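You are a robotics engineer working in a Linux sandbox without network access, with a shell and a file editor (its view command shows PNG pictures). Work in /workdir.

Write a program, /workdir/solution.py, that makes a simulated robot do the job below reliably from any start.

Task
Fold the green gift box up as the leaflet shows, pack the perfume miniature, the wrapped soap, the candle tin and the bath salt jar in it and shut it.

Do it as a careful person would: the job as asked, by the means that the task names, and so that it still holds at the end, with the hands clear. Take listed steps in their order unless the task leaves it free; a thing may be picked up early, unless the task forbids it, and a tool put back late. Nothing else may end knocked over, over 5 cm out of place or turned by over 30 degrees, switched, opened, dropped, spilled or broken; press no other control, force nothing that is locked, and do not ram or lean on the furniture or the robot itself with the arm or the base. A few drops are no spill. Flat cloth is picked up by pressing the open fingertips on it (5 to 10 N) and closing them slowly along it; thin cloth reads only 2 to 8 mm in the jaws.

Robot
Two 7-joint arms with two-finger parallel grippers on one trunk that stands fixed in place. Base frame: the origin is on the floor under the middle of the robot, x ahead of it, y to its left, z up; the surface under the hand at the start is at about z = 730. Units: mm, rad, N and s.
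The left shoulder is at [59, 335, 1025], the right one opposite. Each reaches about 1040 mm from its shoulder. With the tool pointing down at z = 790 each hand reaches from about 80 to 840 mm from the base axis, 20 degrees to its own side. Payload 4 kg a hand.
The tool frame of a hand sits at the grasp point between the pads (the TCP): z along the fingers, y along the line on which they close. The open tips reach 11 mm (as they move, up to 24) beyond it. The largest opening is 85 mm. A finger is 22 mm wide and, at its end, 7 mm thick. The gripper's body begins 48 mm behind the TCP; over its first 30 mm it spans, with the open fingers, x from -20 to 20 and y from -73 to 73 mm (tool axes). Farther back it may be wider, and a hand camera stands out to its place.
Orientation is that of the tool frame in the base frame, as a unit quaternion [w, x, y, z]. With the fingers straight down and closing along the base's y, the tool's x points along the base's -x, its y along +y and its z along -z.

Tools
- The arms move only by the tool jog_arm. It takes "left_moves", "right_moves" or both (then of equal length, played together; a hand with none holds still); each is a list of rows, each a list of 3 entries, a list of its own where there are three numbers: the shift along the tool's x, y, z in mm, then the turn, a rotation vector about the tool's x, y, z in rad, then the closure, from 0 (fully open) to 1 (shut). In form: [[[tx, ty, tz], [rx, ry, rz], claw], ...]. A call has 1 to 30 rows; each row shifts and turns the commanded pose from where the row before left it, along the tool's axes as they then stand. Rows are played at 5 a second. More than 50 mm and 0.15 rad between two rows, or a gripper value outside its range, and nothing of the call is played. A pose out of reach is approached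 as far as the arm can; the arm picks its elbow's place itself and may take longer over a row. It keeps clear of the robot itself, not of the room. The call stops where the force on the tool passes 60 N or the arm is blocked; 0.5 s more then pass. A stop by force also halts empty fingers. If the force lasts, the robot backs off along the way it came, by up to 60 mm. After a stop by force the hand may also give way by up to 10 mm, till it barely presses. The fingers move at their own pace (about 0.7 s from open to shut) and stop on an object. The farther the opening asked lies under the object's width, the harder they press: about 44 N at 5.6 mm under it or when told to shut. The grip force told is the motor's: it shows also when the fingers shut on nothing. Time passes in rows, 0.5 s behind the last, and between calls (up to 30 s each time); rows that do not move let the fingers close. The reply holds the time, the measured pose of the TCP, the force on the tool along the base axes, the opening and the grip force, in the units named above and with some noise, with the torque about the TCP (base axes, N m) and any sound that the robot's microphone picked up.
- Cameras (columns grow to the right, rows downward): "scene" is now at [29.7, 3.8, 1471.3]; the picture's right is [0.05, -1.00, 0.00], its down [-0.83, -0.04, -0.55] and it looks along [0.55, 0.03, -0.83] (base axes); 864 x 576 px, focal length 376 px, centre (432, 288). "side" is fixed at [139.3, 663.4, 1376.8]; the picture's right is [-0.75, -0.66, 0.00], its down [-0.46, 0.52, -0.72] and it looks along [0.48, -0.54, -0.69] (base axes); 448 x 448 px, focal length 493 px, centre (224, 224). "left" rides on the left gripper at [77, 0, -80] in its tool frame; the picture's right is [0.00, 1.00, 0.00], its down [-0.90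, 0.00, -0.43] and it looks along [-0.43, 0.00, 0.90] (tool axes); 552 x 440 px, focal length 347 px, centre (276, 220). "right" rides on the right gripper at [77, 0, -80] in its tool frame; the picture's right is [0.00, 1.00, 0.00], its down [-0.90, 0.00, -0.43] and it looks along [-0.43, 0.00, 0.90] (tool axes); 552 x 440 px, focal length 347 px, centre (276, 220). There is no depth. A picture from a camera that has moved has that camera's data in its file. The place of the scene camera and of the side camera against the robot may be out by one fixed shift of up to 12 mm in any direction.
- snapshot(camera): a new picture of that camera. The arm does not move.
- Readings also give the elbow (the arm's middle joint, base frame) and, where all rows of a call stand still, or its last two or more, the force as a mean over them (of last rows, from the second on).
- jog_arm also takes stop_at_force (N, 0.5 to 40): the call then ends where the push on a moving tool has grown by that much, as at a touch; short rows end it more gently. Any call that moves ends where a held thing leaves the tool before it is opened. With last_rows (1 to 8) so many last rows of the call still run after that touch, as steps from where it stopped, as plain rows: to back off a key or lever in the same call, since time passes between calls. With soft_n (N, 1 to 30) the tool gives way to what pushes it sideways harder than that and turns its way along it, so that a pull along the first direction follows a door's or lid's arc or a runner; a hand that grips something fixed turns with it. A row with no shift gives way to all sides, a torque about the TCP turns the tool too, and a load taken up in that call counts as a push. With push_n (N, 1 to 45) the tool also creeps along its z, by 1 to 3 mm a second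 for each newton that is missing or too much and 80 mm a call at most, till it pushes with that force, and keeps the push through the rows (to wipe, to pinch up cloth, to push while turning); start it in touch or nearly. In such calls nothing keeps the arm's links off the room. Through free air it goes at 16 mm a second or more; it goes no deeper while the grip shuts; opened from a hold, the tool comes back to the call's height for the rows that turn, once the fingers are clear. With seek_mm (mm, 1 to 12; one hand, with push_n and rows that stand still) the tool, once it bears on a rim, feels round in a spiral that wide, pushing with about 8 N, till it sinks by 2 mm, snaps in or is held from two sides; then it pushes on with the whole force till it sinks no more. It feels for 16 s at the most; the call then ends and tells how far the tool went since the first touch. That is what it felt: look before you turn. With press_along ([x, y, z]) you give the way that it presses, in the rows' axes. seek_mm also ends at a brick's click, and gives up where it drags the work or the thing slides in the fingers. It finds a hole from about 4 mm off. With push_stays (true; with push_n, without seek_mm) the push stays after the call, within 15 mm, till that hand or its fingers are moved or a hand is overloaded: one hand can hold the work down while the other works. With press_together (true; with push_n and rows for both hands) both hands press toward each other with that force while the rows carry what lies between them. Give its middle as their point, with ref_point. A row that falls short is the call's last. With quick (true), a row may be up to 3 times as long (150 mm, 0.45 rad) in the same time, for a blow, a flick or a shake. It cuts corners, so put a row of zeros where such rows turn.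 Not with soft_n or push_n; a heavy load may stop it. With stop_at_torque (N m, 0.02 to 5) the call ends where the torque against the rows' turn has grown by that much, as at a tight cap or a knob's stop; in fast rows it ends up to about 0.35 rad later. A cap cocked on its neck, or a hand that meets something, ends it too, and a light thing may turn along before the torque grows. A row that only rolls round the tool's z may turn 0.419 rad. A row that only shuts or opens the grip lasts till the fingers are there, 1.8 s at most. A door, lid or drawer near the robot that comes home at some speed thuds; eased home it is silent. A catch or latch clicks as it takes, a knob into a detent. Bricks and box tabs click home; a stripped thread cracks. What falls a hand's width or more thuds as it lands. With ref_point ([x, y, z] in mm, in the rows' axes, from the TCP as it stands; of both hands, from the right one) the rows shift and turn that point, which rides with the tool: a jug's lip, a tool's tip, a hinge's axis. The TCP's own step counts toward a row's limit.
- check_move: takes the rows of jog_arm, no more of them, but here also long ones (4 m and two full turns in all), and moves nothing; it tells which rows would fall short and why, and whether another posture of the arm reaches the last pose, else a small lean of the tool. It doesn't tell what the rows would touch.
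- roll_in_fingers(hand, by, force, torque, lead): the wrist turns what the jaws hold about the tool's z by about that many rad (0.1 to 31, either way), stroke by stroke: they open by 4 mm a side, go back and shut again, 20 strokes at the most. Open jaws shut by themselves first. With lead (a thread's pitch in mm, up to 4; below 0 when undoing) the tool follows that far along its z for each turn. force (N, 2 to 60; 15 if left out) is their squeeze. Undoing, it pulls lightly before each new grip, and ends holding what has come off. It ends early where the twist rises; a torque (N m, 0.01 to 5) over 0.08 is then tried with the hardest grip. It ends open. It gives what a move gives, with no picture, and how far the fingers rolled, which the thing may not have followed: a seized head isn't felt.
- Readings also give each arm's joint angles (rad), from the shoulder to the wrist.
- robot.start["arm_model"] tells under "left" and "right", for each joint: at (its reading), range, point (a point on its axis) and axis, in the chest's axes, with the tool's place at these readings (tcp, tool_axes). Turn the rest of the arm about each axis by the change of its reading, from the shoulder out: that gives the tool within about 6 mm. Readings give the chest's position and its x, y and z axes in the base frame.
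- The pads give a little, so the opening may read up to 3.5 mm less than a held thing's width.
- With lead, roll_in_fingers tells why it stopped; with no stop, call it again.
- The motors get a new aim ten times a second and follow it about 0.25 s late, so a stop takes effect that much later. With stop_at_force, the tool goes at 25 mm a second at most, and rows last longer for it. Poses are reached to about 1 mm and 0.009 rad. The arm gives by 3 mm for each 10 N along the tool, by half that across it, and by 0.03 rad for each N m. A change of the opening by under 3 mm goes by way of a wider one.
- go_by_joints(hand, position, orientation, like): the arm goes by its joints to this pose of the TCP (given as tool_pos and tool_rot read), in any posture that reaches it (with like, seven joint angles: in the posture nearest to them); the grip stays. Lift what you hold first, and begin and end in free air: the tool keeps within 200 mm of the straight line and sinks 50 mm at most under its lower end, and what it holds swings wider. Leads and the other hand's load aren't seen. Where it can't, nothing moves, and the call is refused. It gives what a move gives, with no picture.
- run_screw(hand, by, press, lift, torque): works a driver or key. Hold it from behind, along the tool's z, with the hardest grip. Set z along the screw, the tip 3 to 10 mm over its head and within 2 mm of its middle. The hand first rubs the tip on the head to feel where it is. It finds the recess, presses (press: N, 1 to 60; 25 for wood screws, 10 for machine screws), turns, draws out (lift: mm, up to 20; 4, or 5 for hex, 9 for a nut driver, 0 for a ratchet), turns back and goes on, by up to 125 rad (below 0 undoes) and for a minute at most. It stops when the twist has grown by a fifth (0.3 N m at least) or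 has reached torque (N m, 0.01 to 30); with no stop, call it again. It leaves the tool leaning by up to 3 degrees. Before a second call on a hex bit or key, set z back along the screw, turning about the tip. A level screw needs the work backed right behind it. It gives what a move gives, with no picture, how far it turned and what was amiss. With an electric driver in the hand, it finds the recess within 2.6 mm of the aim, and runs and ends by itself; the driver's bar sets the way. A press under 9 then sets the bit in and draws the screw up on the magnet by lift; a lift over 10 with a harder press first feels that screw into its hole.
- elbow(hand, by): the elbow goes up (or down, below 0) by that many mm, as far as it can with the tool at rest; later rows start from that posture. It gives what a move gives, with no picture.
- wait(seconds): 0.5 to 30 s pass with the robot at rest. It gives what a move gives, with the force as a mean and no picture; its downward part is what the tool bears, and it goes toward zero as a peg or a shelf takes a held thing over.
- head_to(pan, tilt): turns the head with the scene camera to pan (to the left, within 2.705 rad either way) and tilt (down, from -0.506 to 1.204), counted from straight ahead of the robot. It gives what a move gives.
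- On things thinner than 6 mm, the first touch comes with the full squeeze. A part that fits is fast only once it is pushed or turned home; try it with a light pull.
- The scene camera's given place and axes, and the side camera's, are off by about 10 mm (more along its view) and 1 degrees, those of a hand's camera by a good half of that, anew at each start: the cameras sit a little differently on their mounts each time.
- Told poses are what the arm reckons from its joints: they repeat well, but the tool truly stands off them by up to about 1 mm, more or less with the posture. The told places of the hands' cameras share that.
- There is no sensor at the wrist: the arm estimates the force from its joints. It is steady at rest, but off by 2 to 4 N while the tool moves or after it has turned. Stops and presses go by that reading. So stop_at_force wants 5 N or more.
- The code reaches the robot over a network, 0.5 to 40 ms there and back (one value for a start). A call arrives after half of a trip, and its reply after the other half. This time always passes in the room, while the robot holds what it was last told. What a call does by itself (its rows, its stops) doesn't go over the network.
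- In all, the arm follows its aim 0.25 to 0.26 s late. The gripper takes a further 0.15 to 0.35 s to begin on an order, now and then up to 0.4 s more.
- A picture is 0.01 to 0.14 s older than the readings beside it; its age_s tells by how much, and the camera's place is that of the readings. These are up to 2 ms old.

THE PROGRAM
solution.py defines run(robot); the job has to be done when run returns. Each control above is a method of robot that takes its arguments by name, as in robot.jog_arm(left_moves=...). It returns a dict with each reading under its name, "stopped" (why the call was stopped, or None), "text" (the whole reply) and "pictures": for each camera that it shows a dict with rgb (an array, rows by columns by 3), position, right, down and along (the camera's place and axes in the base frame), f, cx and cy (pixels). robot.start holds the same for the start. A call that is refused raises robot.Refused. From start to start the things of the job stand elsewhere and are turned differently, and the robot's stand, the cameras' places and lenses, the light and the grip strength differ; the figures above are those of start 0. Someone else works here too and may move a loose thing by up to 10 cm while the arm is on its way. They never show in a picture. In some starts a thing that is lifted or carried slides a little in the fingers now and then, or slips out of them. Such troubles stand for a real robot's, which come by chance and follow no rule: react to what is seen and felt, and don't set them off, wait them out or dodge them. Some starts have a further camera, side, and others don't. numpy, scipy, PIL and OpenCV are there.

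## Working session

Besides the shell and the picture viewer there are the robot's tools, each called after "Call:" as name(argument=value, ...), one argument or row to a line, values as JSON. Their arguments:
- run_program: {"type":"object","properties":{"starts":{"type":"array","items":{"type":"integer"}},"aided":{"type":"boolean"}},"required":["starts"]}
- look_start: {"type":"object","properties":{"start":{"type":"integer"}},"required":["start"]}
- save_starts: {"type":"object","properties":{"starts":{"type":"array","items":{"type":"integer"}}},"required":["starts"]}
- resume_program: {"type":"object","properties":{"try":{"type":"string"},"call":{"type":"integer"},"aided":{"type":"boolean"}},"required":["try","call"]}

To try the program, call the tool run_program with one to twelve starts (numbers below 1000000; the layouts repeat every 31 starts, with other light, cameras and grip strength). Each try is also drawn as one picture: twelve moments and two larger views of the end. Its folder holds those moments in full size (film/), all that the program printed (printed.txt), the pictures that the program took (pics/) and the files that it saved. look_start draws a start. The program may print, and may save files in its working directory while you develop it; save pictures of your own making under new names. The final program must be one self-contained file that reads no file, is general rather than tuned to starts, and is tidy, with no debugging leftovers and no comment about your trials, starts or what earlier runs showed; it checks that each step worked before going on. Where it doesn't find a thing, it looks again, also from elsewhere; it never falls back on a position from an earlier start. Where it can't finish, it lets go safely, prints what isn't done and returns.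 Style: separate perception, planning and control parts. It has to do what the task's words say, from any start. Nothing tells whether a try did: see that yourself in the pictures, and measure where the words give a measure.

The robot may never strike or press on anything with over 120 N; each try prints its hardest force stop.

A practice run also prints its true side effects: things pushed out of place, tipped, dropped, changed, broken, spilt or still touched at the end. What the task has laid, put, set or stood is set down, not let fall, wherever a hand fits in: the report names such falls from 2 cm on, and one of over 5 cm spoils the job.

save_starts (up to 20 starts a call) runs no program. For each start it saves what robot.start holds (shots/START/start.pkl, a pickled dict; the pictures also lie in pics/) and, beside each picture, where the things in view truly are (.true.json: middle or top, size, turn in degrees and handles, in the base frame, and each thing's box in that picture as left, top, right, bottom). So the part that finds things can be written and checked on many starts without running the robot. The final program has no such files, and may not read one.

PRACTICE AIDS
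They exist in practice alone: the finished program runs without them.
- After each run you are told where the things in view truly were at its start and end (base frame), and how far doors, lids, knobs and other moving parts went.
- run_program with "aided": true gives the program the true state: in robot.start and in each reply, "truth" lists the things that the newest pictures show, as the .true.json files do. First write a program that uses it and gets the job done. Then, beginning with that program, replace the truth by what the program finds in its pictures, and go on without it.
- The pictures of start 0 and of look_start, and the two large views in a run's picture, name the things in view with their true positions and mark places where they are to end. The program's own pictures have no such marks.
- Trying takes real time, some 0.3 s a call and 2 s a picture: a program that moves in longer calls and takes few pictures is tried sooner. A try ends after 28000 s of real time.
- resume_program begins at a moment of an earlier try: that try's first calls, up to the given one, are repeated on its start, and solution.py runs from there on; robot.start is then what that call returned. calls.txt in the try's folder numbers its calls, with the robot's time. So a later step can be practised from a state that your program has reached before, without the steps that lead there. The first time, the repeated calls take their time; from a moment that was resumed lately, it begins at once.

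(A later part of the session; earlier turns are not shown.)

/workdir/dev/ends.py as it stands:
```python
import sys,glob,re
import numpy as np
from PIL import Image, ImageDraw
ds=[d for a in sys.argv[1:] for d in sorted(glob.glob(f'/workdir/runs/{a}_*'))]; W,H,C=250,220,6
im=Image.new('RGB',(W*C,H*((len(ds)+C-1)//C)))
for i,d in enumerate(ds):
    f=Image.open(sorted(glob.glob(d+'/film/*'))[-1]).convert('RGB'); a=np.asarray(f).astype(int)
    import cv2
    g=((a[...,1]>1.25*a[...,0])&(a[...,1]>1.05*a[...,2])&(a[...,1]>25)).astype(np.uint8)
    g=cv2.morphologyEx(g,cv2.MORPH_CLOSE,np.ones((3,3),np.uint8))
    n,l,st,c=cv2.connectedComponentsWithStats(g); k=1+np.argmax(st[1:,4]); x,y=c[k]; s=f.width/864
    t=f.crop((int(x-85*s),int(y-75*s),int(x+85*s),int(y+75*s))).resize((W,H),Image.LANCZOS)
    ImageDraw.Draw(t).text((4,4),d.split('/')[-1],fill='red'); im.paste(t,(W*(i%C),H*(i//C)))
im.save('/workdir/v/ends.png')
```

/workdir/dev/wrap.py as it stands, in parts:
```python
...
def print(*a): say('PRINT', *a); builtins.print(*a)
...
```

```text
start 3118: the program ran to its end; ended at 595 s after 425 calls; force stops 0; side effects: none; picture: runs/086_start3118/film.png
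truly, at the start (base frame, mm): green gift box middle [613.0, 75.0, 731.0], turned -128.0 degrees; perfume miniature middle [312.0, -265.0, 749.0], turned 37.0 degrees; green gift box inside top [615.0, 74.0, 733.0], turned -128.0 degrees; wrapped soap middle [379.0, -215.0, 749.0], turned 41.0 degrees; candle tin middle [371.0, -346.0, 750.0], turned 37.0 degrees; bath salt jar middle [439.0, -295.0, 751.0], turned 37.0 degrees; green gift box right front ear middle [466.0, 42.0, 731.0], turned to 0.0 degrees (shut 90.0, open 0.0); green gift box right side middle [543.0, -17.0, 731.0], turned to 0.0 degrees (shut 90.0, open 0.0); goods board middle [374.0, -279.0, 734.0], turned 37.0 degrees; green gift box inner wall middle [502.0, 160.0, 731.0], turned to 0.0 degrees (shut 90.0, open 0.0); green gift box wall top middle [520.0, 147.0, 731.0], turned to -0.0 degrees (shut 90.0, open 0.0); green gift box front wall middle [537.0, 133.0, 731.0], turned to -0.0 degrees (shut 90.0, open 0.0); green gift box right back ear middle [618.0, -75.0, 731.0], turned to 0.0 degrees (shut 90.0, open 0.0); green gift box right lid wing middle [698.0, -125.0, 731.0], turned to 0.0 degrees (shut 90.0, open 0.0); green gift box back wall middle [689.0, 16.0, 731.0], turned to -0.0 degrees (shut 90.0, open 0.0); green gift box left front ear middle [607.0, 225.0, 731.0], turned to 0.0 degrees (shut 90.0, open 0.0)
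truly, at the end (base frame, mm): green gift box middle [551.0, -77.0, 731.0], turned 5.0 degrees; perfume miniature middle [498.0, -54.0, 744.0], turned 95.0 degrees; green gift box inside top [551.0, -75.0, 733.0], turned 5.0 degrees; wrapped soap middle [591.0, -45.0, 744.0], turned 94.0 degrees; candle tin middle [508.0, -108.0, 745.0], turned 132.0 degrees; bath salt jar middle [600.0, -102.0, 746.0], turned 132.0 degrees; goods board middle [374.0, -279.0, 734.0], turned 37.0 degrees; green gift box left front ear middle [484.0, -156.0, 750.0], turned to 89.5 degrees (shut 90.0, open 0.0); green gift box wall top middle [557.0, -150.0, 770.0], turned to 89.3 degrees (shut 90.0, open 0.0); green gift box front wall middle [557.0, -153.0, 751.0], turned to 89.3 degrees (shut 90.0, open 0.0); green gift box inner wall middle [557.0, -147.0, 751.0], turned to 91.3 degrees (shut 90.0, open 0.0); green gift box left side middle [455.0, -85.0, 751.0], turned to 90.5 degrees (shut 90.0, open 0.0); green gift box lid flap middle [556.0, -142.0, 748.0], turned to 81.5 degrees (shut 90.0, open 0.0); green gift box left lid wing middle [460.0, -79.0, 752.0], turned to 95.1 degrees (shut 90.0, open 0.0)
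truly, parts that move: green gift box right front ear turns from 90 (shut) to 0 (open) degrees: 0 at the start, -75.8 to 154.9 on the way, 89.5 at the end; green gift box right side turns from 90 (shut) to 0 (open) degrees: 0 at the start, 0 to 159.7 on the way, 90.4 at the end; green gift box inner wall turns from 90 (shut) to 0 (open) degrees: 0 at the start, 0 to 108.1 on the way, 91.3 at the end; green gift box wall top turns from 90 (shut) to 0 (open) degrees: -0 at the start, -0 to 98.4 on the way, 89.3 at the end; green gift box front wall turns from 90 (shut) to 0 (open) degrees: -0 at the start, -0 to 90.8 on the way, 89.3 at the end; green gift box right back ear turns from 90 (shut) to 0 (open) degrees: 0 at the start, -75.7 to 159.2 on the way, 89.3 at the end; green gift box right lid wing turns from 90 (shut) to 0 (open) degrees: 0 at the start, 0 to 172 on the way, 97.6 at the end; green gift box back wall turns from 90 (shut) to 0 (open) degrees: -0 at the start, -0.2 to 90.9 on the way, 86.9 at the end

start 3119: the program ran to its end; ended at 622 s after 425 calls; force stops 0; side effects: none; picture: runs/086_start3119/film.png
truly, at the start (base frame, mm): green gift box middle [603.0, 121.0, 731.0], turned -31.0 degrees; perfume miniature middle [339.0, -154.0, 749.0], turned -21.0 degrees; green gift box inside top [604.0, 123.0, 733.0], turned -31.0 degrees; wrapped soap middle [417.0, -184.0, 749.0], turned -17.0 degrees; candle tin middle [303.0, -247.0, 750.0], turned -21.0 degrees; bath salt jar middle [381.0, -277.0, 751.0], turned -21.0 degrees; green gift box front wall middle [554.0, 40.0, 731.0], turned to -0.0 degrees (shut 90.0, open 0.0); goods board middle [360.0, -214.0, 734.0], turned -21.0 degrees; green gift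 box wall top middle [542.0, 20.0, 731.0], turned to -0.0 degrees (shut 90.0, open 0.0); green gift box left front ear middle [455.0, 99.0, 731.0], turned to 0.0 degrees (shut 90.0, open 0.0); green gift box left side middle [505.0, 182.0, 731.0], turned to 0.0 degrees (shut 90.0, open 0.0); green gift box inner wall middle [530.0, 2.0, 731.0], turned to 0.0 degrees (shut 90.0, open 0.0); green gift box back wall middle [653.0, 203.0, 731.0], turned to -0.0 degrees (shut 90.0, open 0.0); green gift box right front ear middle [652.0, -21.0, 731.0], turned to 0.0 degrees (shut 90.0, open 0.0); green gift box left back ear middle [554.0, 262.0, 731.0], turned to 0.0 degrees (shut 90.0, open 0.0); green gift box right side middle [702.0, 61.0, 731.0], turned to 0.0 degrees (shut 90.0, open 0.0)
truly, at the end (base frame, mm): green gift box middle [578.0, 20.0, 731.0], turned 10.0 degrees; perfume miniature middle [526.0, 37.0, 744.0], turned 101.0 degrees; green gift box inside top [577.0, 22.0, 733.0], turned 10.0 degrees; wrapped soap middle [615.0, 56.0, 744.0], turned 101.0 degrees; candle tin middle [540.0, -13.0, 745.0], turned -103.0 degrees; bath salt jar middle [631.0, 0.0, 746.0], turned -41.0 degrees; goods board middle [360.0, -214.0, 734.0], turned -21.0 degrees; green gift box left back ear middle [492.0, 79.0, 750.0], turned to 89.3 degrees (shut 90.0, open 0.0); green gift box back wall middle [564.0, 97.0, 751.0], turned to 86.9 degrees (shut 90.0, open 0.0)
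truly, parts that move: green gift box front wall turns from 90 (shut) to 0 (open) degrees: -0 at the start, -0 to 90.8 on the way, 89.2 at the end; green gift box wall top turns from 90 (shut) to 0 (open) degrees: -0 at the start, -0 to 98.5 on the way, 87.5 at the end; green gift box left front ear turns from 90 (shut) to 0 (open) degrees: 0 at the start, -77.7 to 156.9 on the way, 89.5 at the end; green gift box left side turns from 90 (shut) to 0 (open) degrees: 0 at the start, 0 to 160.3 on the way, 90.8 at the end; green gift box inner wall turns from 90 (shut) to 0 (open) degrees: 0 at the start, 0 to 108.1 on the way, 91.4 at the end; green gift box back wall turns from 90 (shut) to 0 (open) degrees: -0 at the start, -0.4 to 90.9 on the way, 86.9 at the end; green gift box right front ear turns from 90 (shut) to 0 (open) degrees: 0 at the start, -77.7 to 155.5 on the way, 89.5 at the end; green gift box left back ear turns from 90 (shut) to 0 (open) degrees: 0 at the start, -77.6 to 161.1 on the way, 89.3 at the end

start 3121: the program ran to its end; ended at 602 s after 413 calls; force stops 0; side effects: none; picture: runs/086_start3121/film.png
truly, at the start (base frame, mm): green gift box middle [603.0, -65.0, 731.0], turned -56.0 degrees; perfume miniature middle [396.0, -268.0, 749.0], turned -34.0 degrees; green gift box inside top [604.0, -64.0, 733.0], turned -56.0 degrees; wrapped soap middle [466.0, -315.0, 749.0], turned -30.0 degrees; candle tin middle [340.0, -351.0, 750.0], turned -34.0 degrees; bath salt jar middle [410.0, -398.0, 751.0], turned -34.0 degrees; green gift box left front ear middle [458.0, -24.0, 731.0], turned to 0.0 degrees (shut 90.0, open 0.0); green gift box left side middle [538.0, 31.0, 731.0], turned to 0.0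 degrees (shut 90.0, open 0.0); green gift box inner wall middle [487.0, -143.0, 731.0], turned to 0.0 degrees (shut 90.0, open 0.0); green gift box wall top middle [505.0, -131.0, 731.0], turned to -0.0 degrees (shut 90.0, open 0.0); green gift box front wall middle [523.0, -119.0, 731.0], turned to -0.0 degrees (shut 90.0, open 0.0); green gift box left back ear middle [617.0, 84.0, 731.0], turned to 0.0 degrees (shut 90.0, open 0.0); green gift box right front ear middle [587.0, -215.0, 731.0], turned to 0.0 degrees (shut 90.0, open 0.0); green gift box back wall middle [682.0, -11.0, 731.0], turned to -0.0 degrees (shut 90.0, open 0.0); goods board middle [404.0, -331.0, 734.0], turned -34.0 degrees; green gift box right side middle [667.0, -161.0, 731.0], turned to 0.0 degrees (shut 90.0, open 0.0)
truly, at the end (base frame, mm): green gift box middle [581.0, 58.0, 731.0], turned 171.0 degrees; perfume miniature middle [608.0, 29.0, 744.0], turned 81.0 degrees; green gift box inside top [581.0, 57.0, 733.0], turned 171.0 degrees; wrapped soap middle [536.0, 37.0, 744.0], turned -99.0 degrees; candle tin middle [627.0, 82.0, 745.0], turned -132.0 degrees; bath salt jar middle [538.0, 90.0, 746.0], turned 47.0 degrees; goods board middle [404.0, -331.0, 734.0], turned -34.0 degrees; green gift box right front ear middle [520.0, 142.0, 750.0], turned to 89.5 degrees (shut 90.0, open 0.0); green gift box wall top middle [592.0, 131.0, 770.0], turned to 88.7 degrees (shut 90.0, open 0.0); green gift box right side middle [486.0, 73.0, 751.0], turned to 90.7 degrees (shut 90.0, open 0.0); green gift box right lid wing middle [490.0, 67.0, 752.0], turned to 94.3 degrees (shut 90.0, open 0.0); green gift box front wall middle [592.0, 134.0, 751.0], turned to 89.2 degrees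 (shut 90.0, open 0.0); green gift box inner wall middle [591.0, 127.0, 751.0], turned to 90.3 degrees (shut 90.0, open 0.0); green gift box lid flap middle [591.0, 123.0, 748.0], turned to 83.7 degrees (shut 90.0, open 0.0)
truly, parts that move: green gift box left front ear turns from 90 (shut) to 0 (open) degrees: 0 at the start, -76.1 to 152.9 on the way, 89.5 at the end; green gift box left side turns from 90 (shut) to 0 (open) degrees: 0 at the start, 0 to 159.8 on the way, 90.6 at the end; green gift box inner wall turns from 90 (shut) to 0 (open) degrees: 0 at the start, 0 to 108 on the way, 90.3 at the end; green gift box wall top turns from 90 (shut) to 0 (open) degrees: -0 at the start, -0 to 98.4 on the way, 88.7 at the end; green gift box front wall turns from 90 (shut) to 0 (open) degrees: -0 at the start, -0 to 90.8 on the way, 89.2 at the end; green gift box left back ear turns from 90 (shut) to 0 (open) degrees: 0 at the start, -76 to 164.3 on the way, 90.3 at the end; green gift box right front ear turns from 90 (shut) to 0 (open) degrees: 0 at the start, -78.5 to 157.1 on the way, 89.5 at the end; green gift box back wall turns from 90 (shut) to 0 (open) degrees: -0 at the start, -0.3 to 91.1 on the way, 87 at the end

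start 3122: the program ran to its end; ended at 680 s after 478 calls; force stops 0; side effects: none; picture: runs/086_start3122/film.png
truly, at the start (base frame, mm): green gift box middle [383.0, 244.0, 731.0], turned -58.0 degrees; perfume miniature middle [448.0, -196.0, 749.0], turned 75.0 degrees; green gift box inside top [384.0, 245.0, 733.0], turned -58.0 degrees; wrapped soap middle [470.0, -114.0, 749.0], turned 79.0 degrees; candle tin middle [544.0, -222.0, 750.0], turned 75.0 degrees; bath salt jar middle [566.0, -141.0, 751.0], turned 75.0 degrees; goods board middle [505.0, -168.0, 734.0], turned 75.0 degrees; green gift box right back ear middle [525.0, 196.0, 731.0], turned to 0.0 degrees (shut 90.0, open 0.0); green gift box right side middle [444.0, 146.0, 731.0], turned to 0.0 degrees (shut 90.0, open 0.0); green gift box back wall middle [464.0, 295.0, 731.0], turned to -0.0 degrees (shut 90.0, open 0.0); green gift box right lid wing middle [599.0, 254.0, 731.0], turned to 0.0 degrees (shut 90.0, open 0.0); green gift box lid middle [541.0, 342.0, 731.0], turned to 0.0 degrees (shut 90.0, open 0.0); green gift box right front ear middle [362.0, 95.0, 731.0], turned to 0.0 degrees (shut 90.0, open 0.0); green gift box front wall middle [302.0, 193.0, 731.0], turned to -0.0 degrees (shut 90.0, open 0.0); green gift box left back ear middle [403.0, 392.0, 731.0], turned to 0.0 degrees (shut 90.0, open 0.0); green gift box lid flap middle [614.0, 388.0, 731.0], turned to 0.0 degrees (shut 90.0, open 0.0)
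truly, at the end (base frame, mm): green gift box middle [529.0, 161.0, 731.0], turned 1.0 degrees; perfume miniature middle [497.0, 189.0, 744.0], turned -89.0 degrees; green gift box inside top [529.0, 163.0, 733.0], turned 1.0 degrees; wrapped soap middle [570.0, 190.0, 744.0], turned -89.0 degrees; candle tin middle [486.0, 132.0, 745.0], turned 151.0 degrees; bath salt jar middle [576.0, 135.0, 746.0], turned 165.0 degrees; green gift box left back ear middle [454.0, 233.0, 750.0], turned to 90.0 degrees (shut 90.0, open 0.0); green gift box back wall middle [528.0, 239.0, 751.0], turned to 87.0 degrees (shut 90.0, open 0.0); green gift box left lid wing middle [439.0, 165.0, 752.0], turned to 95.4 degrees (shut 90.0, open 0.0); green gift box left side middle [433.0, 160.0, 751.0], turned to 90.3 degrees (shut 90.0, open 0.0); green gift box lid middle [529.0, 168.0, 766.0], turned to 95.7 degrees (shut 90.0, open 0.0); goods board middle [505.0, -168.0, 734.0], turned 75.0 degrees; green gift box right back ear middle [603.0, 236.0, 750.0], turned to 90.4 degrees (shut 90.0, open 0.0); green gift box left front ear middle [458.0, 87.0, 750.0], turned to 89.5 degrees (shut 90.0, open 0.0); green gift box wall top middle [531.0, 88.0, 770.0], turned to 88.2 degrees (shut 90.0, open 0.0); green gift box lid flap middle [530.0, 96.0, 748.0], turned to 82.0 degrees (shut 90.0, open 0.0)
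truly, parts that move: green gift box right back ear turns from 90 (shut) to 0 (open) degrees: 0 at the start, -78.1 to 167.3 on the way, 90.4 at the end; green gift box right side turns from 90 (shut) to 0 (open) degrees: 0 at the start, 0 to 160.4 on the way, 91.2 at the end; green gift box back wall turns from 90 (shut) to 0 (open) degrees: -0 at the start, -0.5 to 91 on the way, 87 at the end; green gift box right lid wing turns from 90 (shut) to 0 (open) degrees: 0 at the start, 0 to 169.2 on the way, 95 at the end; green gift box lid turns from 90 (shut) to 0 (open) degrees: 0 at the start, -0.1 to 95.7 on the way, 95.7 at the end; green gift box right front ear turns from 90 (shut) to 0 (open) degrees: 0 at the start, -78.1 to 158.9 on the way, 89.5 at the end; green gift box front wall turns from 90 (shut) to 0 (open) degrees: -0 at the start, -0.1 to 90.8 on the way, 89.3 at the end; green gift box left back ear turns from 90 (shut) to 0 (open) degrees: 0 at the start, -75.4 to 160 on the way, 90 at the end

start 3124: the program ran to its end; ended at 647 s after 442 calls; force stops 0; side effects: none; picture: runs/086_start3124/film.png
truly, at the start (base frame, mm): green gift box middle [626.0, 190.0, 731.0], turned -21.0 degrees; perfume miniature middle [482.0, -63.0, 749.0], turned -36.0 degrees; green gift box inside top [627.0, 191.0, 733.0], turned -21.0 degrees; wrapped soap middle [550.0, -112.0, 749.0], turned -32.0 degrees; candle tin middle [423.0, -145.0, 750.0], turned -36.0 degrees; bath salt jar middle [492.0, -194.0, 751.0], turned -36.0 degrees; green gift box left side middle [518.0, 231.0, 731.0], turned to 0.0 degrees (shut 90.0, open 0.0); green gift box left front ear middle [484.0, 140.0, 731.0], turned to 0.0 degrees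 (shut 90.0, open 0.0); green gift box left back ear middle [552.0, 319.0, 731.0], turned to 0.0 degrees (shut 90.0, open 0.0); goods board middle [488.0, -127.0, 734.0], turned -36.0 degrees; green gift box front wall middle [592.0, 100.0, 731.0], turned to -0.0 degrees (shut 90.0, open 0.0); green gift box wall top middle [584.0, 79.0, 731.0], turned to -0.0 degrees (shut 90.0, open 0.0); green gift box back wall middle [660.0, 279.0, 731.0], turned to -0.0 degrees (shut 90.0, open 0.0); green gift box inner wall middle [576.0, 59.0, 731.0], turned to 0.0 degrees (shut 90.0, open 0.0); green gift box left lid wing middle [594.0, 404.0, 731.0], turned to 0.0 degrees (shut 90.0, open 0.0); green gift box lid middle [692.0, 364.0, 731.0], turned to -0.0 degrees (shut 90.0, open 0.0)
truly, at the end (base frame, mm): green gift box middle [642.0, 70.0, 731.0], turned -2.0 degrees; perfume miniature middle [588.0, 98.0, 744.0], turned 88.0 degrees; green gift box inside top [643.0, 72.0, 733.0], turned -2.0 degrees; wrapped soap middle [683.0, 96.0, 744.0], turned 87.0 degrees; candle tin middle [595.0, 46.0, 745.0], turned -128.0 degrees; bath salt jar middle [686.0, 42.0, 746.0], turned -128.0 degrees; goods board middle [488.0, -127.0, 734.0], turned -36.0 degrees; green gift box left back ear middle [570.0, 146.0, 750.0], turned to 90.5 degrees (shut 90.0, open 0.0)
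truly, parts that move: green gift box left side turns from 90 (shut) to 0 (open) degrees: 0 at the start, 0 to 160.4 on the way, 89.9 at the end; green gift box left front ear turns from 90 (shut) to 0 (open) degrees: 0 at the start, -78.1 to 152.8 on the way, 89.5 at the end; green gift box left back ear turns from 90 (shut) to 0 (open) degrees: 0 at the start, -78.1 to 164.1 on the way, 90.5 at the end; green gift box front wall turns from 90 (shut) to 0 (open) degrees: -0 at the start, -0 to 90.8 on the way, 89.2 at the end; green gift box wall top turns from 90 (shut) to 0 (open) degrees: -0 at the start, -0 to 98.5 on the way, 86.2 at the end; green gift box back wall turns from 90 (shut) to 0 (open) degrees: -0 at the start, -0.6 to 90.9 on the way, 87 at the end; green gift box inner wall turns from 90 (shut) to 0 (open) degrees: 0 at the start, 0 to 109.3 on the way, 92.7 at the end; green gift box left lid wing turns from 90 (shut) to 0 (open) degrees: 0 at the start, 0 to 169.4 on the way, 95.4 at the end

start 3125: the program ran to its end; ended at 591 s after 410 calls; force stops 0; side effects: none; picture: runs/086_start3125/film.png
truly, at the start (base frame, mm): green gift box middle [523.0, 9.0, 731.0], turned -81.0 degrees; perfume miniature middle [374.0, -317.0, 749.0], turned 110.0 degrees; green gift box inside top [525.0, 9.0, 733.0], turned -81.0 degrees; wrapped soap middle [346.0, -238.0, 749.0], turned 114.0 degrees; candle tin middle [468.0, -283.0, 750.0], turned 110.0 degrees; bath salt jar middle [440.0, -204.0, 751.0], turned 110.0 degrees; green gift box inner wall middle [385.0, -13.0, 731.0], turned to 0.0 degrees (shut 90.0, open 0.0); green gift box wall top middle [406.0, -9.0, 731.0], turned to -0.0 degrees (shut 90.0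, open 0.0); green gift box front wall middle [428.0, -6.0, 731.0], turned to -0.0 degrees (shut 90.0, open 0.0); green gift box left front ear middle [409.0, 108.0, 731.0], turned to 0.0 degrees (shut 90.0, open 0.0); green gift box left side middle [505.0, 123.0, 731.0], turned to 0.0 degrees (shut 90.0, open 0.0); green gift box right front ear middle [446.0, -120.0, 731.0], turned to 0.0 degrees (shut 90.0, open 0.0); goods board middle [405.0, -261.0, 734.0], turned 110.0 degrees; green gift box right side middle [541.0, -105.0, 731.0], turned to 0.0 degrees (shut 90.0, open 0.0); green gift box back wall middle [618.0, 24.0, 731.0], turned to -0.0 degrees (shut 90.0, open 0.0); green gift box left back ear middle [599.0, 138.0, 731.0], turned to 0.0 degrees (shut 90.0, open 0.0)
truly, at the end (base frame, mm): green gift box middle [581.0, -96.0, 731.0], turned 20.0 degrees; perfume miniature middle [525.0, -87.0, 744.0], turned 111.0 degrees; green gift box inside top [580.0, -94.0, 733.0], turned 20.0 degrees; wrapped soap middle [610.0, -57.0, 744.0], turned -70.0 degrees; candle tin middle [549.0, -137.0, 745.0], turned -171.0 degrees; bath salt jar middle [633.0, -107.0, 746.0], turned -140.0 degrees; goods board middle [405.0, -261.0, 734.0], turned 110.0 degrees; green gift box left front ear middle [537.0, -189.0, 750.0], turned to 89.5 degrees (shut 90.0, open 0.0); green gift box left side middle [491.0, -128.0, 751.0], turned to 91.6 degrees (shut 90.0, open 0.0); green gift box left lid wing middle [493.0, -122.0, 752.0], turned to 92.5 degrees (shut 90.0, open 0.0); green gift box wall top middle [606.0, -165.0, 770.0], turned to 88.5 degrees (shut 90.0, open 0.0); green gift box front wall middle [607.0, -168.0, 751.0], turned to 89.2 degrees (shut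 90.0, open 0.0); green gift box inner wall middle [604.0, -161.0, 751.0], turned to 90.4 degrees (shut 90.0, open 0.0); green gift box lid flap middle [603.0, -157.0, 748.0], turned to 83.6 degrees (shut 90.0, open 0.0)
truly, parts that move: green gift box inner wall turns from 90 (shut) to 0 (open) degrees: 0 at the start, 0 to 108.8 on the way, 90.4 at the end; green gift box wall top turns from 90 (shut) to 0 (open) degrees: -0 at the start, -0 to 99 on the way, 88.5 at the end; green gift box front wall turns from 90 (shut) to 0 (open) degrees: -0 at the start, -0 to 90.8 on the way, 89.2 at the end; green gift box left front ear turns from 90 (shut) to 0 (open) degrees: 0 at the start, -77.1 to 154.4 on the way, 89.5 at the end; green gift box left side turns from 90 (shut) to 0 (open) degrees: 0 at the start, 0 to 160.1 on the way, 91.6 at the end; green gift box right front ear turns from 90 (shut) to 0 (open) degrees: 0 at the start, -77.5 to 156.7 on the way, 89.5 at the end; green gift box right side turns from 90 (shut) to 0 (open) degrees: 0 at the start, 0 to 160.2 on the way, 91.7 at the end; green gift box back wall turns from 90 (shut) to 0 (open) degrees: -0 at the start, -0.2 to 91.2 on the way, 86.9 at the end

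start 3127: the program ran to its end; ended at 631 s after 461 calls; force stops 0; side effects: none; picture: runs/086_start3127/film.png
truly, at the start (base frame, mm): green gift box middle [458.0, 185.0, 731.0], turned -18.0 degrees; perfume miniature middle [522.0, -67.0, 749.0], turned -116.0 degrees; green gift box inside top [459.0, 187.0, 733.0], turned -18.0 degrees; wrapped soap middle [486.0, -143.0, 749.0], turned -112.0 degrees; candle tin middle [432.0, -24.0, 750.0], turned -116.0 degrees; bath salt jar middle [396.0, -99.0, 751.0], turned -116.0 degrees; goods board middle [461.0, -84.0, 734.0], turned -116.0 degrees; green gift box back wall middle [488.0, 276.0, 731.0], turned to -0.0 degrees (shut 90.0, open 0.0); green gift box right back ear middle [597.0, 240.0, 731.0], turned to 0.0 degrees (shut 90.0, open 0.0); green gift box right side middle [569.0, 150.0, 731.0], turned to 0.0 degrees (shut 90.0, open 0.0); green gift box lid middle [516.0, 362.0, 731.0], turned to 0.0 degrees (shut 90.0, open 0.0); green gift box left back ear middle [378.0, 311.0, 731.0], turned to 0.0 degrees (shut 90.0, open 0.0); green gift box left side middle [348.0, 221.0, 731.0], turned to 0.0 degrees (shut 90.0, open 0.0); green gift box front wall middle [429.0, 94.0, 731.0], turned to -0.0 degrees (shut 90.0, open 0.0); green gift box right front ear middle [539.0, 58.0, 731.0], turned to 0.0 degrees (shut 90.0, open 0.0); green gift box right lid wing middle [618.0, 332.0, 731.0], turned to 0.0 degrees (shut 90.0, open 0.0)
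truly, at the end (base frame, mm): green gift box middle [524.0, 217.0, 731.0], turned 1.0 degrees; perfume miniature middle [493.0, 243.0, 744.0], turned -89.0 degrees; green gift box inside top [524.0, 219.0, 733.0], turned 1.0 degrees; wrapped soap middle [569.0, 243.0, 744.0], turned -89.0 degrees; candle tin middle [482.0, 189.0, 745.0], turned 141.0 degrees; bath salt jar middle [572.0, 193.0, 746.0], turned 156.0 degrees; green gift box left back ear middle [448.0, 288.0, 750.0], turned to 89.3 degrees (shut 90.0, open 0.0); green gift box left lid wing middle [434.0, 220.0, 752.0], turned to 95.3 degrees (shut 90.0, open 0.0); green gift box left side middle [429.0, 214.0, 751.0], turned to 91.7 degrees (shut 90.0, open 0.0); green gift box back wall middle [522.0, 294.0, 751.0], turned to 86.9 degrees (shut 90.0, open 0.0); green gift box lid middle [524.0, 224.0, 766.0], turned to 95.7 degrees (shut 90.0, open 0.0); green gift box right back ear middle [597.0, 292.0, 750.0], turned to 89.4 degrees (shut 90.0, open 0.0); green gift box left front ear middle [454.0, 142.0, 750.0], turned to 89.5 degrees (shut 90.0, open 0.0); green gift box wall top middle [526.0, 143.0, 770.0], turned to 89.2 degrees (shut 90.0, open 0.0); green gift box lid flap middle [526.0, 152.0, 748.0], turned to 83.7 degrees (shut 90.0, open 0.0); green gift box inner wall middle [526.0, 147.0, 751.0], turned to 89.7 degrees (shut 90.0, open 0.0)
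truly, parts that move: green gift box back wall turns from 90 (shut) to 0 (open) degrees: -0 at the start, -0.2 to 90.8 on the way, 86.9 at the end; green gift box right back ear turns from 90 (shut) to 0 (open) degrees: 0 at the start, -78.7 to 163.9 on the way, 89.4 at the end; green gift box right side turns from 90 (shut) to 0 (open) degrees: 0 at the start, 0 to 160.6 on the way, 90 at the end; green gift box lid turns from 90 (shut) to 0 (open) degrees: 0 at the start, -0.2 to 95.7 on the way, 95.7 at the end; green gift box left back ear turns from 90 (shut) to 0 (open) degrees: 0 at the start, -78.6 to 157.1 on the way, 89.3 at the end; green gift box left side turns from 90 (shut) to 0 (open) degrees: 0 at the start, 0 to 160.6 on the way, 91.7 at the end; green gift box front wall turns from 90 (shut) to 0 (open) degrees: -0 at the start, -0 to 90.8 on the way, 89.2 at the end; green gift box right front ear turns from 90 (shut) to 0 (open) degrees: 0 at the start, -78.7 to 160.7 on the way, 89.5 at the end

start 3128: the program ran to its end; ended at 588 s after 411 calls; force stops 0; side effects: none; picture: runs/086_start3128/film.png
truly, at the start (base frame, mm): green gift box middle [552.0, 28.0, 732.0], turned -107.0 degrees; perfume miniature middle [419.0, -134.0, 749.0], turned -86.0 degrees; green gift box inside top [553.0, 27.0, 733.0], turned -107.0 degrees; wrapped soap middle [425.0, -217.0, 749.0], turned -82.0 degrees; candle tin middle [319.0, -141.0, 750.0], turned -86.0 degrees; bath salt jar middle [325.0, -225.0, 751.0], turned -86.0 degrees; green gift box left front ear middle [494.0, 167.0, 732.0], turned to -0.0 degrees (shut 90.0, open 0.0); green gift box left side middle [586.0, 138.0, 732.0], turned to -0.0 degrees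 (shut 90.0, open 0.0); green gift box front wall middle [460.0, 56.0, 732.0], turned to -0.0 degrees (shut 90.0, open 0.0); green gift box wall top middle [439.0, 63.0, 732.0], turned to 0.0 degrees (shut 90.0, open 0.0); green gift box inner wall middle [418.0, 70.0, 732.0], turned to 0.0 degrees (shut 90.0, open 0.0); green gift box left back ear middle [677.0, 109.0, 732.0], turned to 0.0 degrees (shut 90.0, open 0.0); green gift box back wall middle [643.0, -1.0, 732.0], turned to 0.0 degrees (shut 90.0, open 0.0); green gift box right front ear middle [425.0, -54.0, 732.0], turned to -0.0 degrees (shut 90.0, open 0.0); green gift box right side middle [517.0, -83.0, 732.0], turned to -0.0 degrees (shut 90.0, open 0.0); green gift box left lid wing middle [764.0, 72.0, 732.0], turned to 0.0 degrees (shut 90.0, open 0.0)
truly, at the end (base frame, mm): green gift box middle [591.0, -59.0, 731.0], turned 14.0 degrees; perfume miniature middle [555.0, -42.0, 744.0], turned -76.0 degrees; green gift box inside top [591.0, -58.0, 733.0], turned 14.0 degrees; wrapped soap middle [626.0, -23.0, 744.0], turned -77.0 degrees; candle tin middle [555.0, -97.0, 745.0], turned -162.0 degrees; bath salt jar middle [643.0, -73.0, 746.0], turned -162.0 degrees; goods board middle [374.0, -179.0, 734.0], turned -86.0 degrees; green gift box left front ear middle [538.0, -148.0, 750.0], turned to 89.5 degrees (shut 90.0, open 0.0); green gift box left side middle [498.0, -82.0, 751.0], turned to 91.6 degrees (shut 90.0, open 0.0); green gift box left lid wing middle [502.0, -76.0, 752.0], turned to 95.5 degrees (shut 90.0, open 0.0); green gift box wall top middle [609.0, -131.0, 770.0], turned to 87.7 degrees (shut 90.0, open 0.0)
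truly, parts that move: green gift box left front ear turns from 90 (shut) to 0 (open) degrees: -0 at the start, -77.6 to 158.9 on the way, 89.5 at the end; green gift box left side turns from 90 (shut) to 0 (open) degrees: -0 at the start, -0 to 160.3 on the way, 91.6 at the end; green gift box front wall turns from 90 (shut) to 0 (open) degrees: -0 at the start, -0 to 90.8 on the way, 89.2 at the end; green gift box wall top turns from 90 (shut) to 0 (open) degrees: 0 at the start, 0 to 98.9 on the way, 87.7 at the end; green gift box inner wall turns from 90 (shut) to 0 (open) degrees: 0 at the start, 0 to 107.9 on the way, 91.2 at the end; green gift box left back ear turns from 90 (shut) to 0 (open) degrees: 0 at the start, -77.6 to 166.5 on the way, 90.6 at the end; green gift box back wall turns from 90 (shut) to 0 (open) degrees: 0 at the start, -0.2 to 90.9 on the way, 87 at the end; green gift box right front ear turns from 90 (shut) to 0 (open) degrees: -0 at the start, -78 to 158 on the way, 89.5 at the end

start 3130: the program ran to its end; ended at 642 s after 430 calls; force stops 0; side effects: none; picture: runs/086_start3130/film.png
truly, at the start (base frame, mm): green gift box middle [513.0, 194.0, 731.0], turned -35.0 degrees; perfume miniature middle [362.0, -188.0, 749.0], turned 105.0 degrees; green gift box inside top [514.0, 195.0, 733.0], turned -35.0 degrees; wrapped soap middle [340.0, -107.0, 749.0], turned 109.0 degrees; candle tin middle [458.0, -162.0, 750.0], turned 105.0 degrees; bath salt jar middle [436.0, -81.0, 751.0], turned 105.0 degrees; green gift box back wall middle [569.0, 272.0, 731.0], turned to -0.0 degrees (shut 90.0, open 0.0); green gift box left side middle [419.0, 261.0, 731.0], turned to 0.0 degrees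 (shut 90.0, open 0.0); green gift box front wall middle [458.0, 116.0, 731.0], turned to -0.0 degrees (shut 90.0, open 0.0); green gift box wall top middle [445.0, 98.0, 731.0], turned to -0.0 degrees (shut 90.0, open 0.0); green gift box left back ear middle [474.0, 338.0, 731.0], turned to 0.0 degrees (shut 90.0, open 0.0); green gift box right side middle [608.0, 127.0, 731.0], turned to 0.0 degrees (shut 90.0, open 0.0); green gift box left front ear middle [363.0, 182.0, 731.0], turned to 0.0 degrees (shut 90.0, open 0.0); green gift box inner wall middle [432.0, 80.0, 731.0], turned to 0.0 degrees (shut 90.0, open 0.0); green gift box right back ear middle [662.0, 204.0, 731.0], turned to 0.0 degrees (shut 90.0, open 0.0); green gift box right front ear middle [551.0, 48.0, 731.0], turned to 0.0 degrees (shut 90.0, open 0.0)
truly, at the end (base frame, mm): green gift box middle [593.0, -32.0, 731.0], turned 16.0 degrees; perfume miniature middle [554.0, -17.0, 744.0], turned -74.0 degrees; green gift box inside top [592.0, -30.0, 733.0], turned 16.0 degrees; wrapped soap middle [626.0, 4.0, 744.0], turned -74.0 degrees; candle tin middle [557.0, -71.0, 745.0], turned 16.0 degrees; bath salt jar middle [647.0, -47.0, 746.0], turned -149.0 degrees; goods board middle [397.0, -135.0, 734.0], turned 105.0 degrees; green gift box left front ear middle [543.0, -122.0, 750.0], turned to 89.5 degrees (shut 90.0, open 0.0); green gift box left side middle [500.0, -58.0, 751.0], turned to 90.6 degrees (shut 90.0, open 0.0)
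truly, parts that move: green gift box back wall turns from 90 (shut) to 0 (open) degrees: -0 at the start, -0.2 to 90.9 on the way, 86.9 at the end; green gift box left side turns from 90 (shut) to 0 (open) degrees: 0 at the start, 0 to 160.5 on the way, 90.6 at the end; green gift box front wall turns from 90 (shut) to 0 (open) degrees: -0 at the start, -0 to 90.8 on the way, 89.2 at the end; green gift box wall top turns from 90 (shut) to 0 (open) degrees: -0 at the start, -0 to 98.4 on the way, 88.8 at the end; green gift box left back ear turns from 90 (shut) to 0 (open) degrees: 0 at the start, -78.2 to 164.8 on the way, 89.3 at the end; green gift box right side turns from 90 (shut) to 0 (open) degrees: 0 at the start, 0 to 160.3 on the way, 90.6 at the end; green gift box left front ear turns from 90 (shut) to 0 (open) degrees: 0 at the start, -78.2 to 154.3 on the way, 89.5 at the end; green gift box inner wall turns from 90 (shut) to 0 (open) degrees: 0 at the start, 0 to 107.8 on the way, 90.2 at the end
```

```bash
cd /workdir && cmp solution.py v/final_b.py && cmp solution.py runs/086_start3100/solution.py && echo same; wc -c runs/086_*/printed.txt | tail -1; python3 dev/ends.py 086
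python3 - <<'EOF'
import glob
for d in sorted(glob.glob('/workdir/runs/086_*')):
    L=[l.split() for l in open(d+'/calls.txt') if l[0].isdigit()]
    T=[float(l[1]) for l in L]; K=[l[3] for l in L]
    # let_go: a short wait directly followed by take_stock's three snapshots (or by go_by_joints)
    r=[(L[i][0],T[i]) for i in range(1,len(L)-3) if K[i]=='wait' and (K[i+1:i+4]==['snapshot']*3 or K[i+1] in('go_by_joints','snapshot'))]
    print(d[-9:],len(L),'retries at',r)
EOF
```

```text
same
0 total
start3100 424 retries at []
start3101 448 retries at [('124', 183.5)]
start3110 461 retries at [('105', 161.2)]
start3118 425 retries at []
start3119 425 retries at []
start3121 413 retries at []
start3122 478 retries at [('105', 152.5)]
start3124 442 retries at []
start3125 410 retries at []
start3127 461 retries at [('148', 209.4)]
start3128 411 retries at []
start3130 430 retries at [('294', 440.0)]
```

View /workdir/v/ends.png

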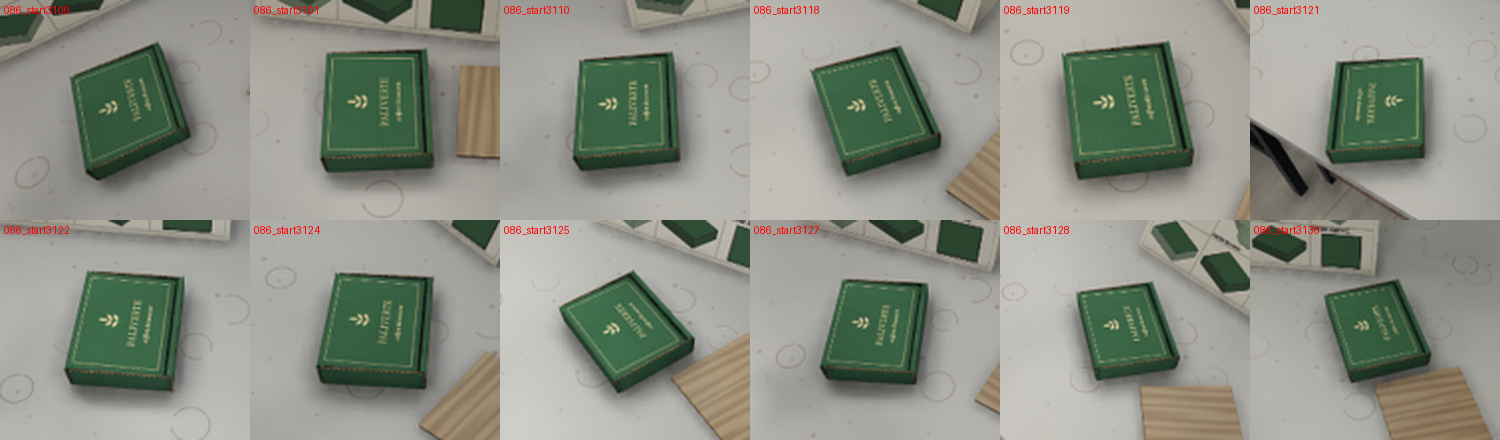

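```bash
cd /workdir && sed -n '283,300p' runs/086_start3130/calls.txt | tr '\n' ';'; echo; python3 - <<'EOF'
import glob,os
from PIL import Image, ImageDraw
rows=[]
for s,c in ((3101,124),(3110,105),(3122,105),(3127,148),(3130,294)):
    d=f'/workdir/runs/086_start{s}'
    L=[l.split() for l in open(d+'/calls.txt') if l[0].isdigit()]
    P=sorted(glob.glob(d+'/pics/*.png'),key=lambda p:(int(os.path.basename(p).split('_')[0]),p))
    P=[p for p in P if not os.path.basename(p).startswith('000')]
    snaps=[int(l[0]) for l in L if l[3]=='snapshot']; print(s,len(P),len(snaps))
    k=max(i for i,n in enumerate(snaps) if n<c)
    near=[(snaps[i],P[i]) for i in range(k-5,k+9) if 'scene' not in P[i]]
    print([(n,os.path.basename(p)) for n,p in near])
    before=[x for x in near if x[0]<c][-2:]; after=[x for x in near if x[0]>c][:3]
    rows.append((s,before+after))
W,H=290,231
im=Image.new('RGB',(W*5,H*len(rows)))
for j,(s,r) in enumerate(rows):
    for i,(n,p) in enumerate(r):
        t=Image.open(p).convert('RGB').resize((W,H)); ImageDraw.Draw(t).text((3,3),f'{s} call {n} {os.path.basename(p)}',fill='red'); im.paste(t,(W*i,H*j))
im.save('/workdir/v/m.png')
EOF
```

```text
283 422.5 s jog_arm;284 423.6 s jog_arm;285 424.9 s jog_arm;286 425.0 s snapshot;287 425.1 s snapshot;288 425.1 s snapshot;289 430.8 s jog_arm;290 430.9 s snapshot;291 437.5 s jog_arm;292 438.2 s jog_arm;293 439.0 s jog_arm;294 440.0 s wait;295 440.1 s snapshot;296 440.1 s snapshot;297 440.2 s snapshot;298 445.2 s jog_arm;299 445.3 s snapshot;300 447.4 s jog_arm;
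3101 156 156
[(115, '133_left.png'), (116, '134_right.png'), (118, '136_left.png'), (121, '139_left.png'), (126, '144_left.png'), (127, '145_right.png'), (129, '147_left.png'), (132, '150_left.png')]
3110 160 160
[(96, '112_left.png'), (97, '113_right.png'), (99, '115_left.png'), (102, '118_left.png'), (107, '123_left.png'), (108, '124_right.png'), (110, '126_left.png'), (113, '129_left.png')]
3122 160 160
[(95, '110_left.png'), (96, '111_right.png'), (99, '115_left.png'), (102, '118_left.png'), (107, '123_left.png'), (108, '124_right.png'), (110, '126_left.png'), (113, '129_left.png')]
3127 160 160
[(138, '156_left.png'), (139, '157_right.png'), (142, '160_left.png'), (145, '163_left.png'), (150, '168_left.png'), (151, '169_right.png'), (153, '171_left.png'), (156, '174_left.png')]
3130 145 145
[(272, '294_left.png'), (273, '295_right.png'), (287, '310_left.png'), (288, '311_right.png'), (290, '313_right.png'), (296, '319_left.png'), (297, '320_right.png'), (299, '322_right.png'), (301, '324_right.png'), (303, '326_left.png'), (310, '334_left.png')]
```

View /workdir/v/m.png

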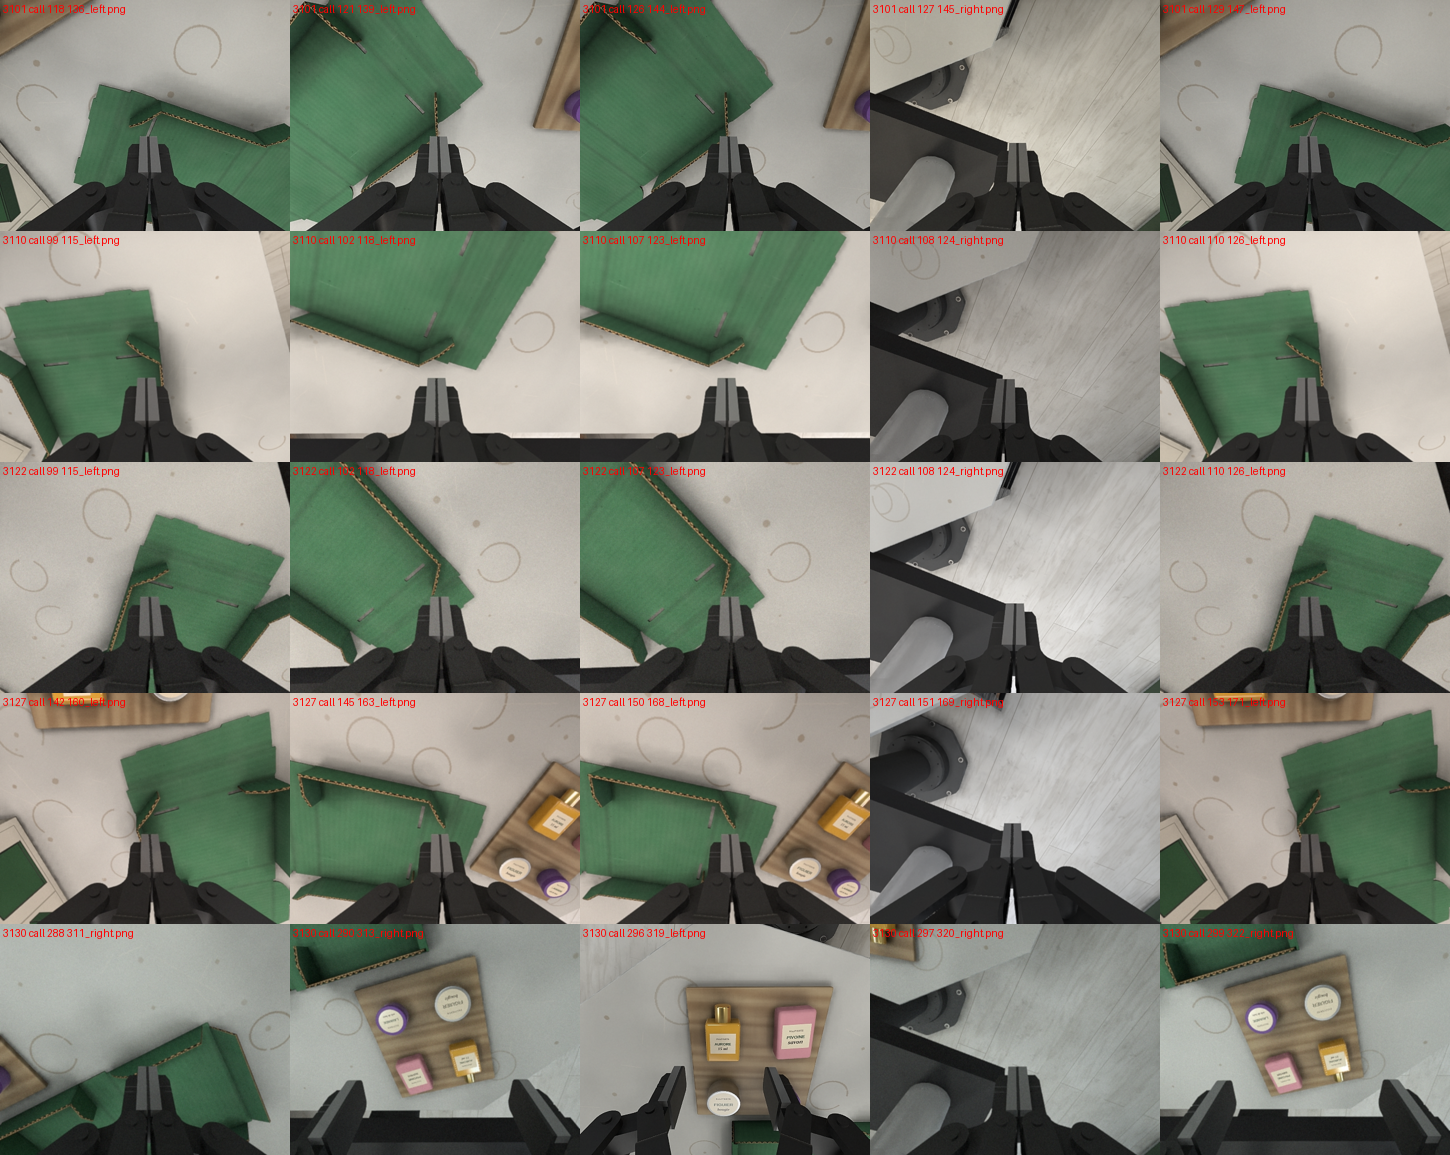

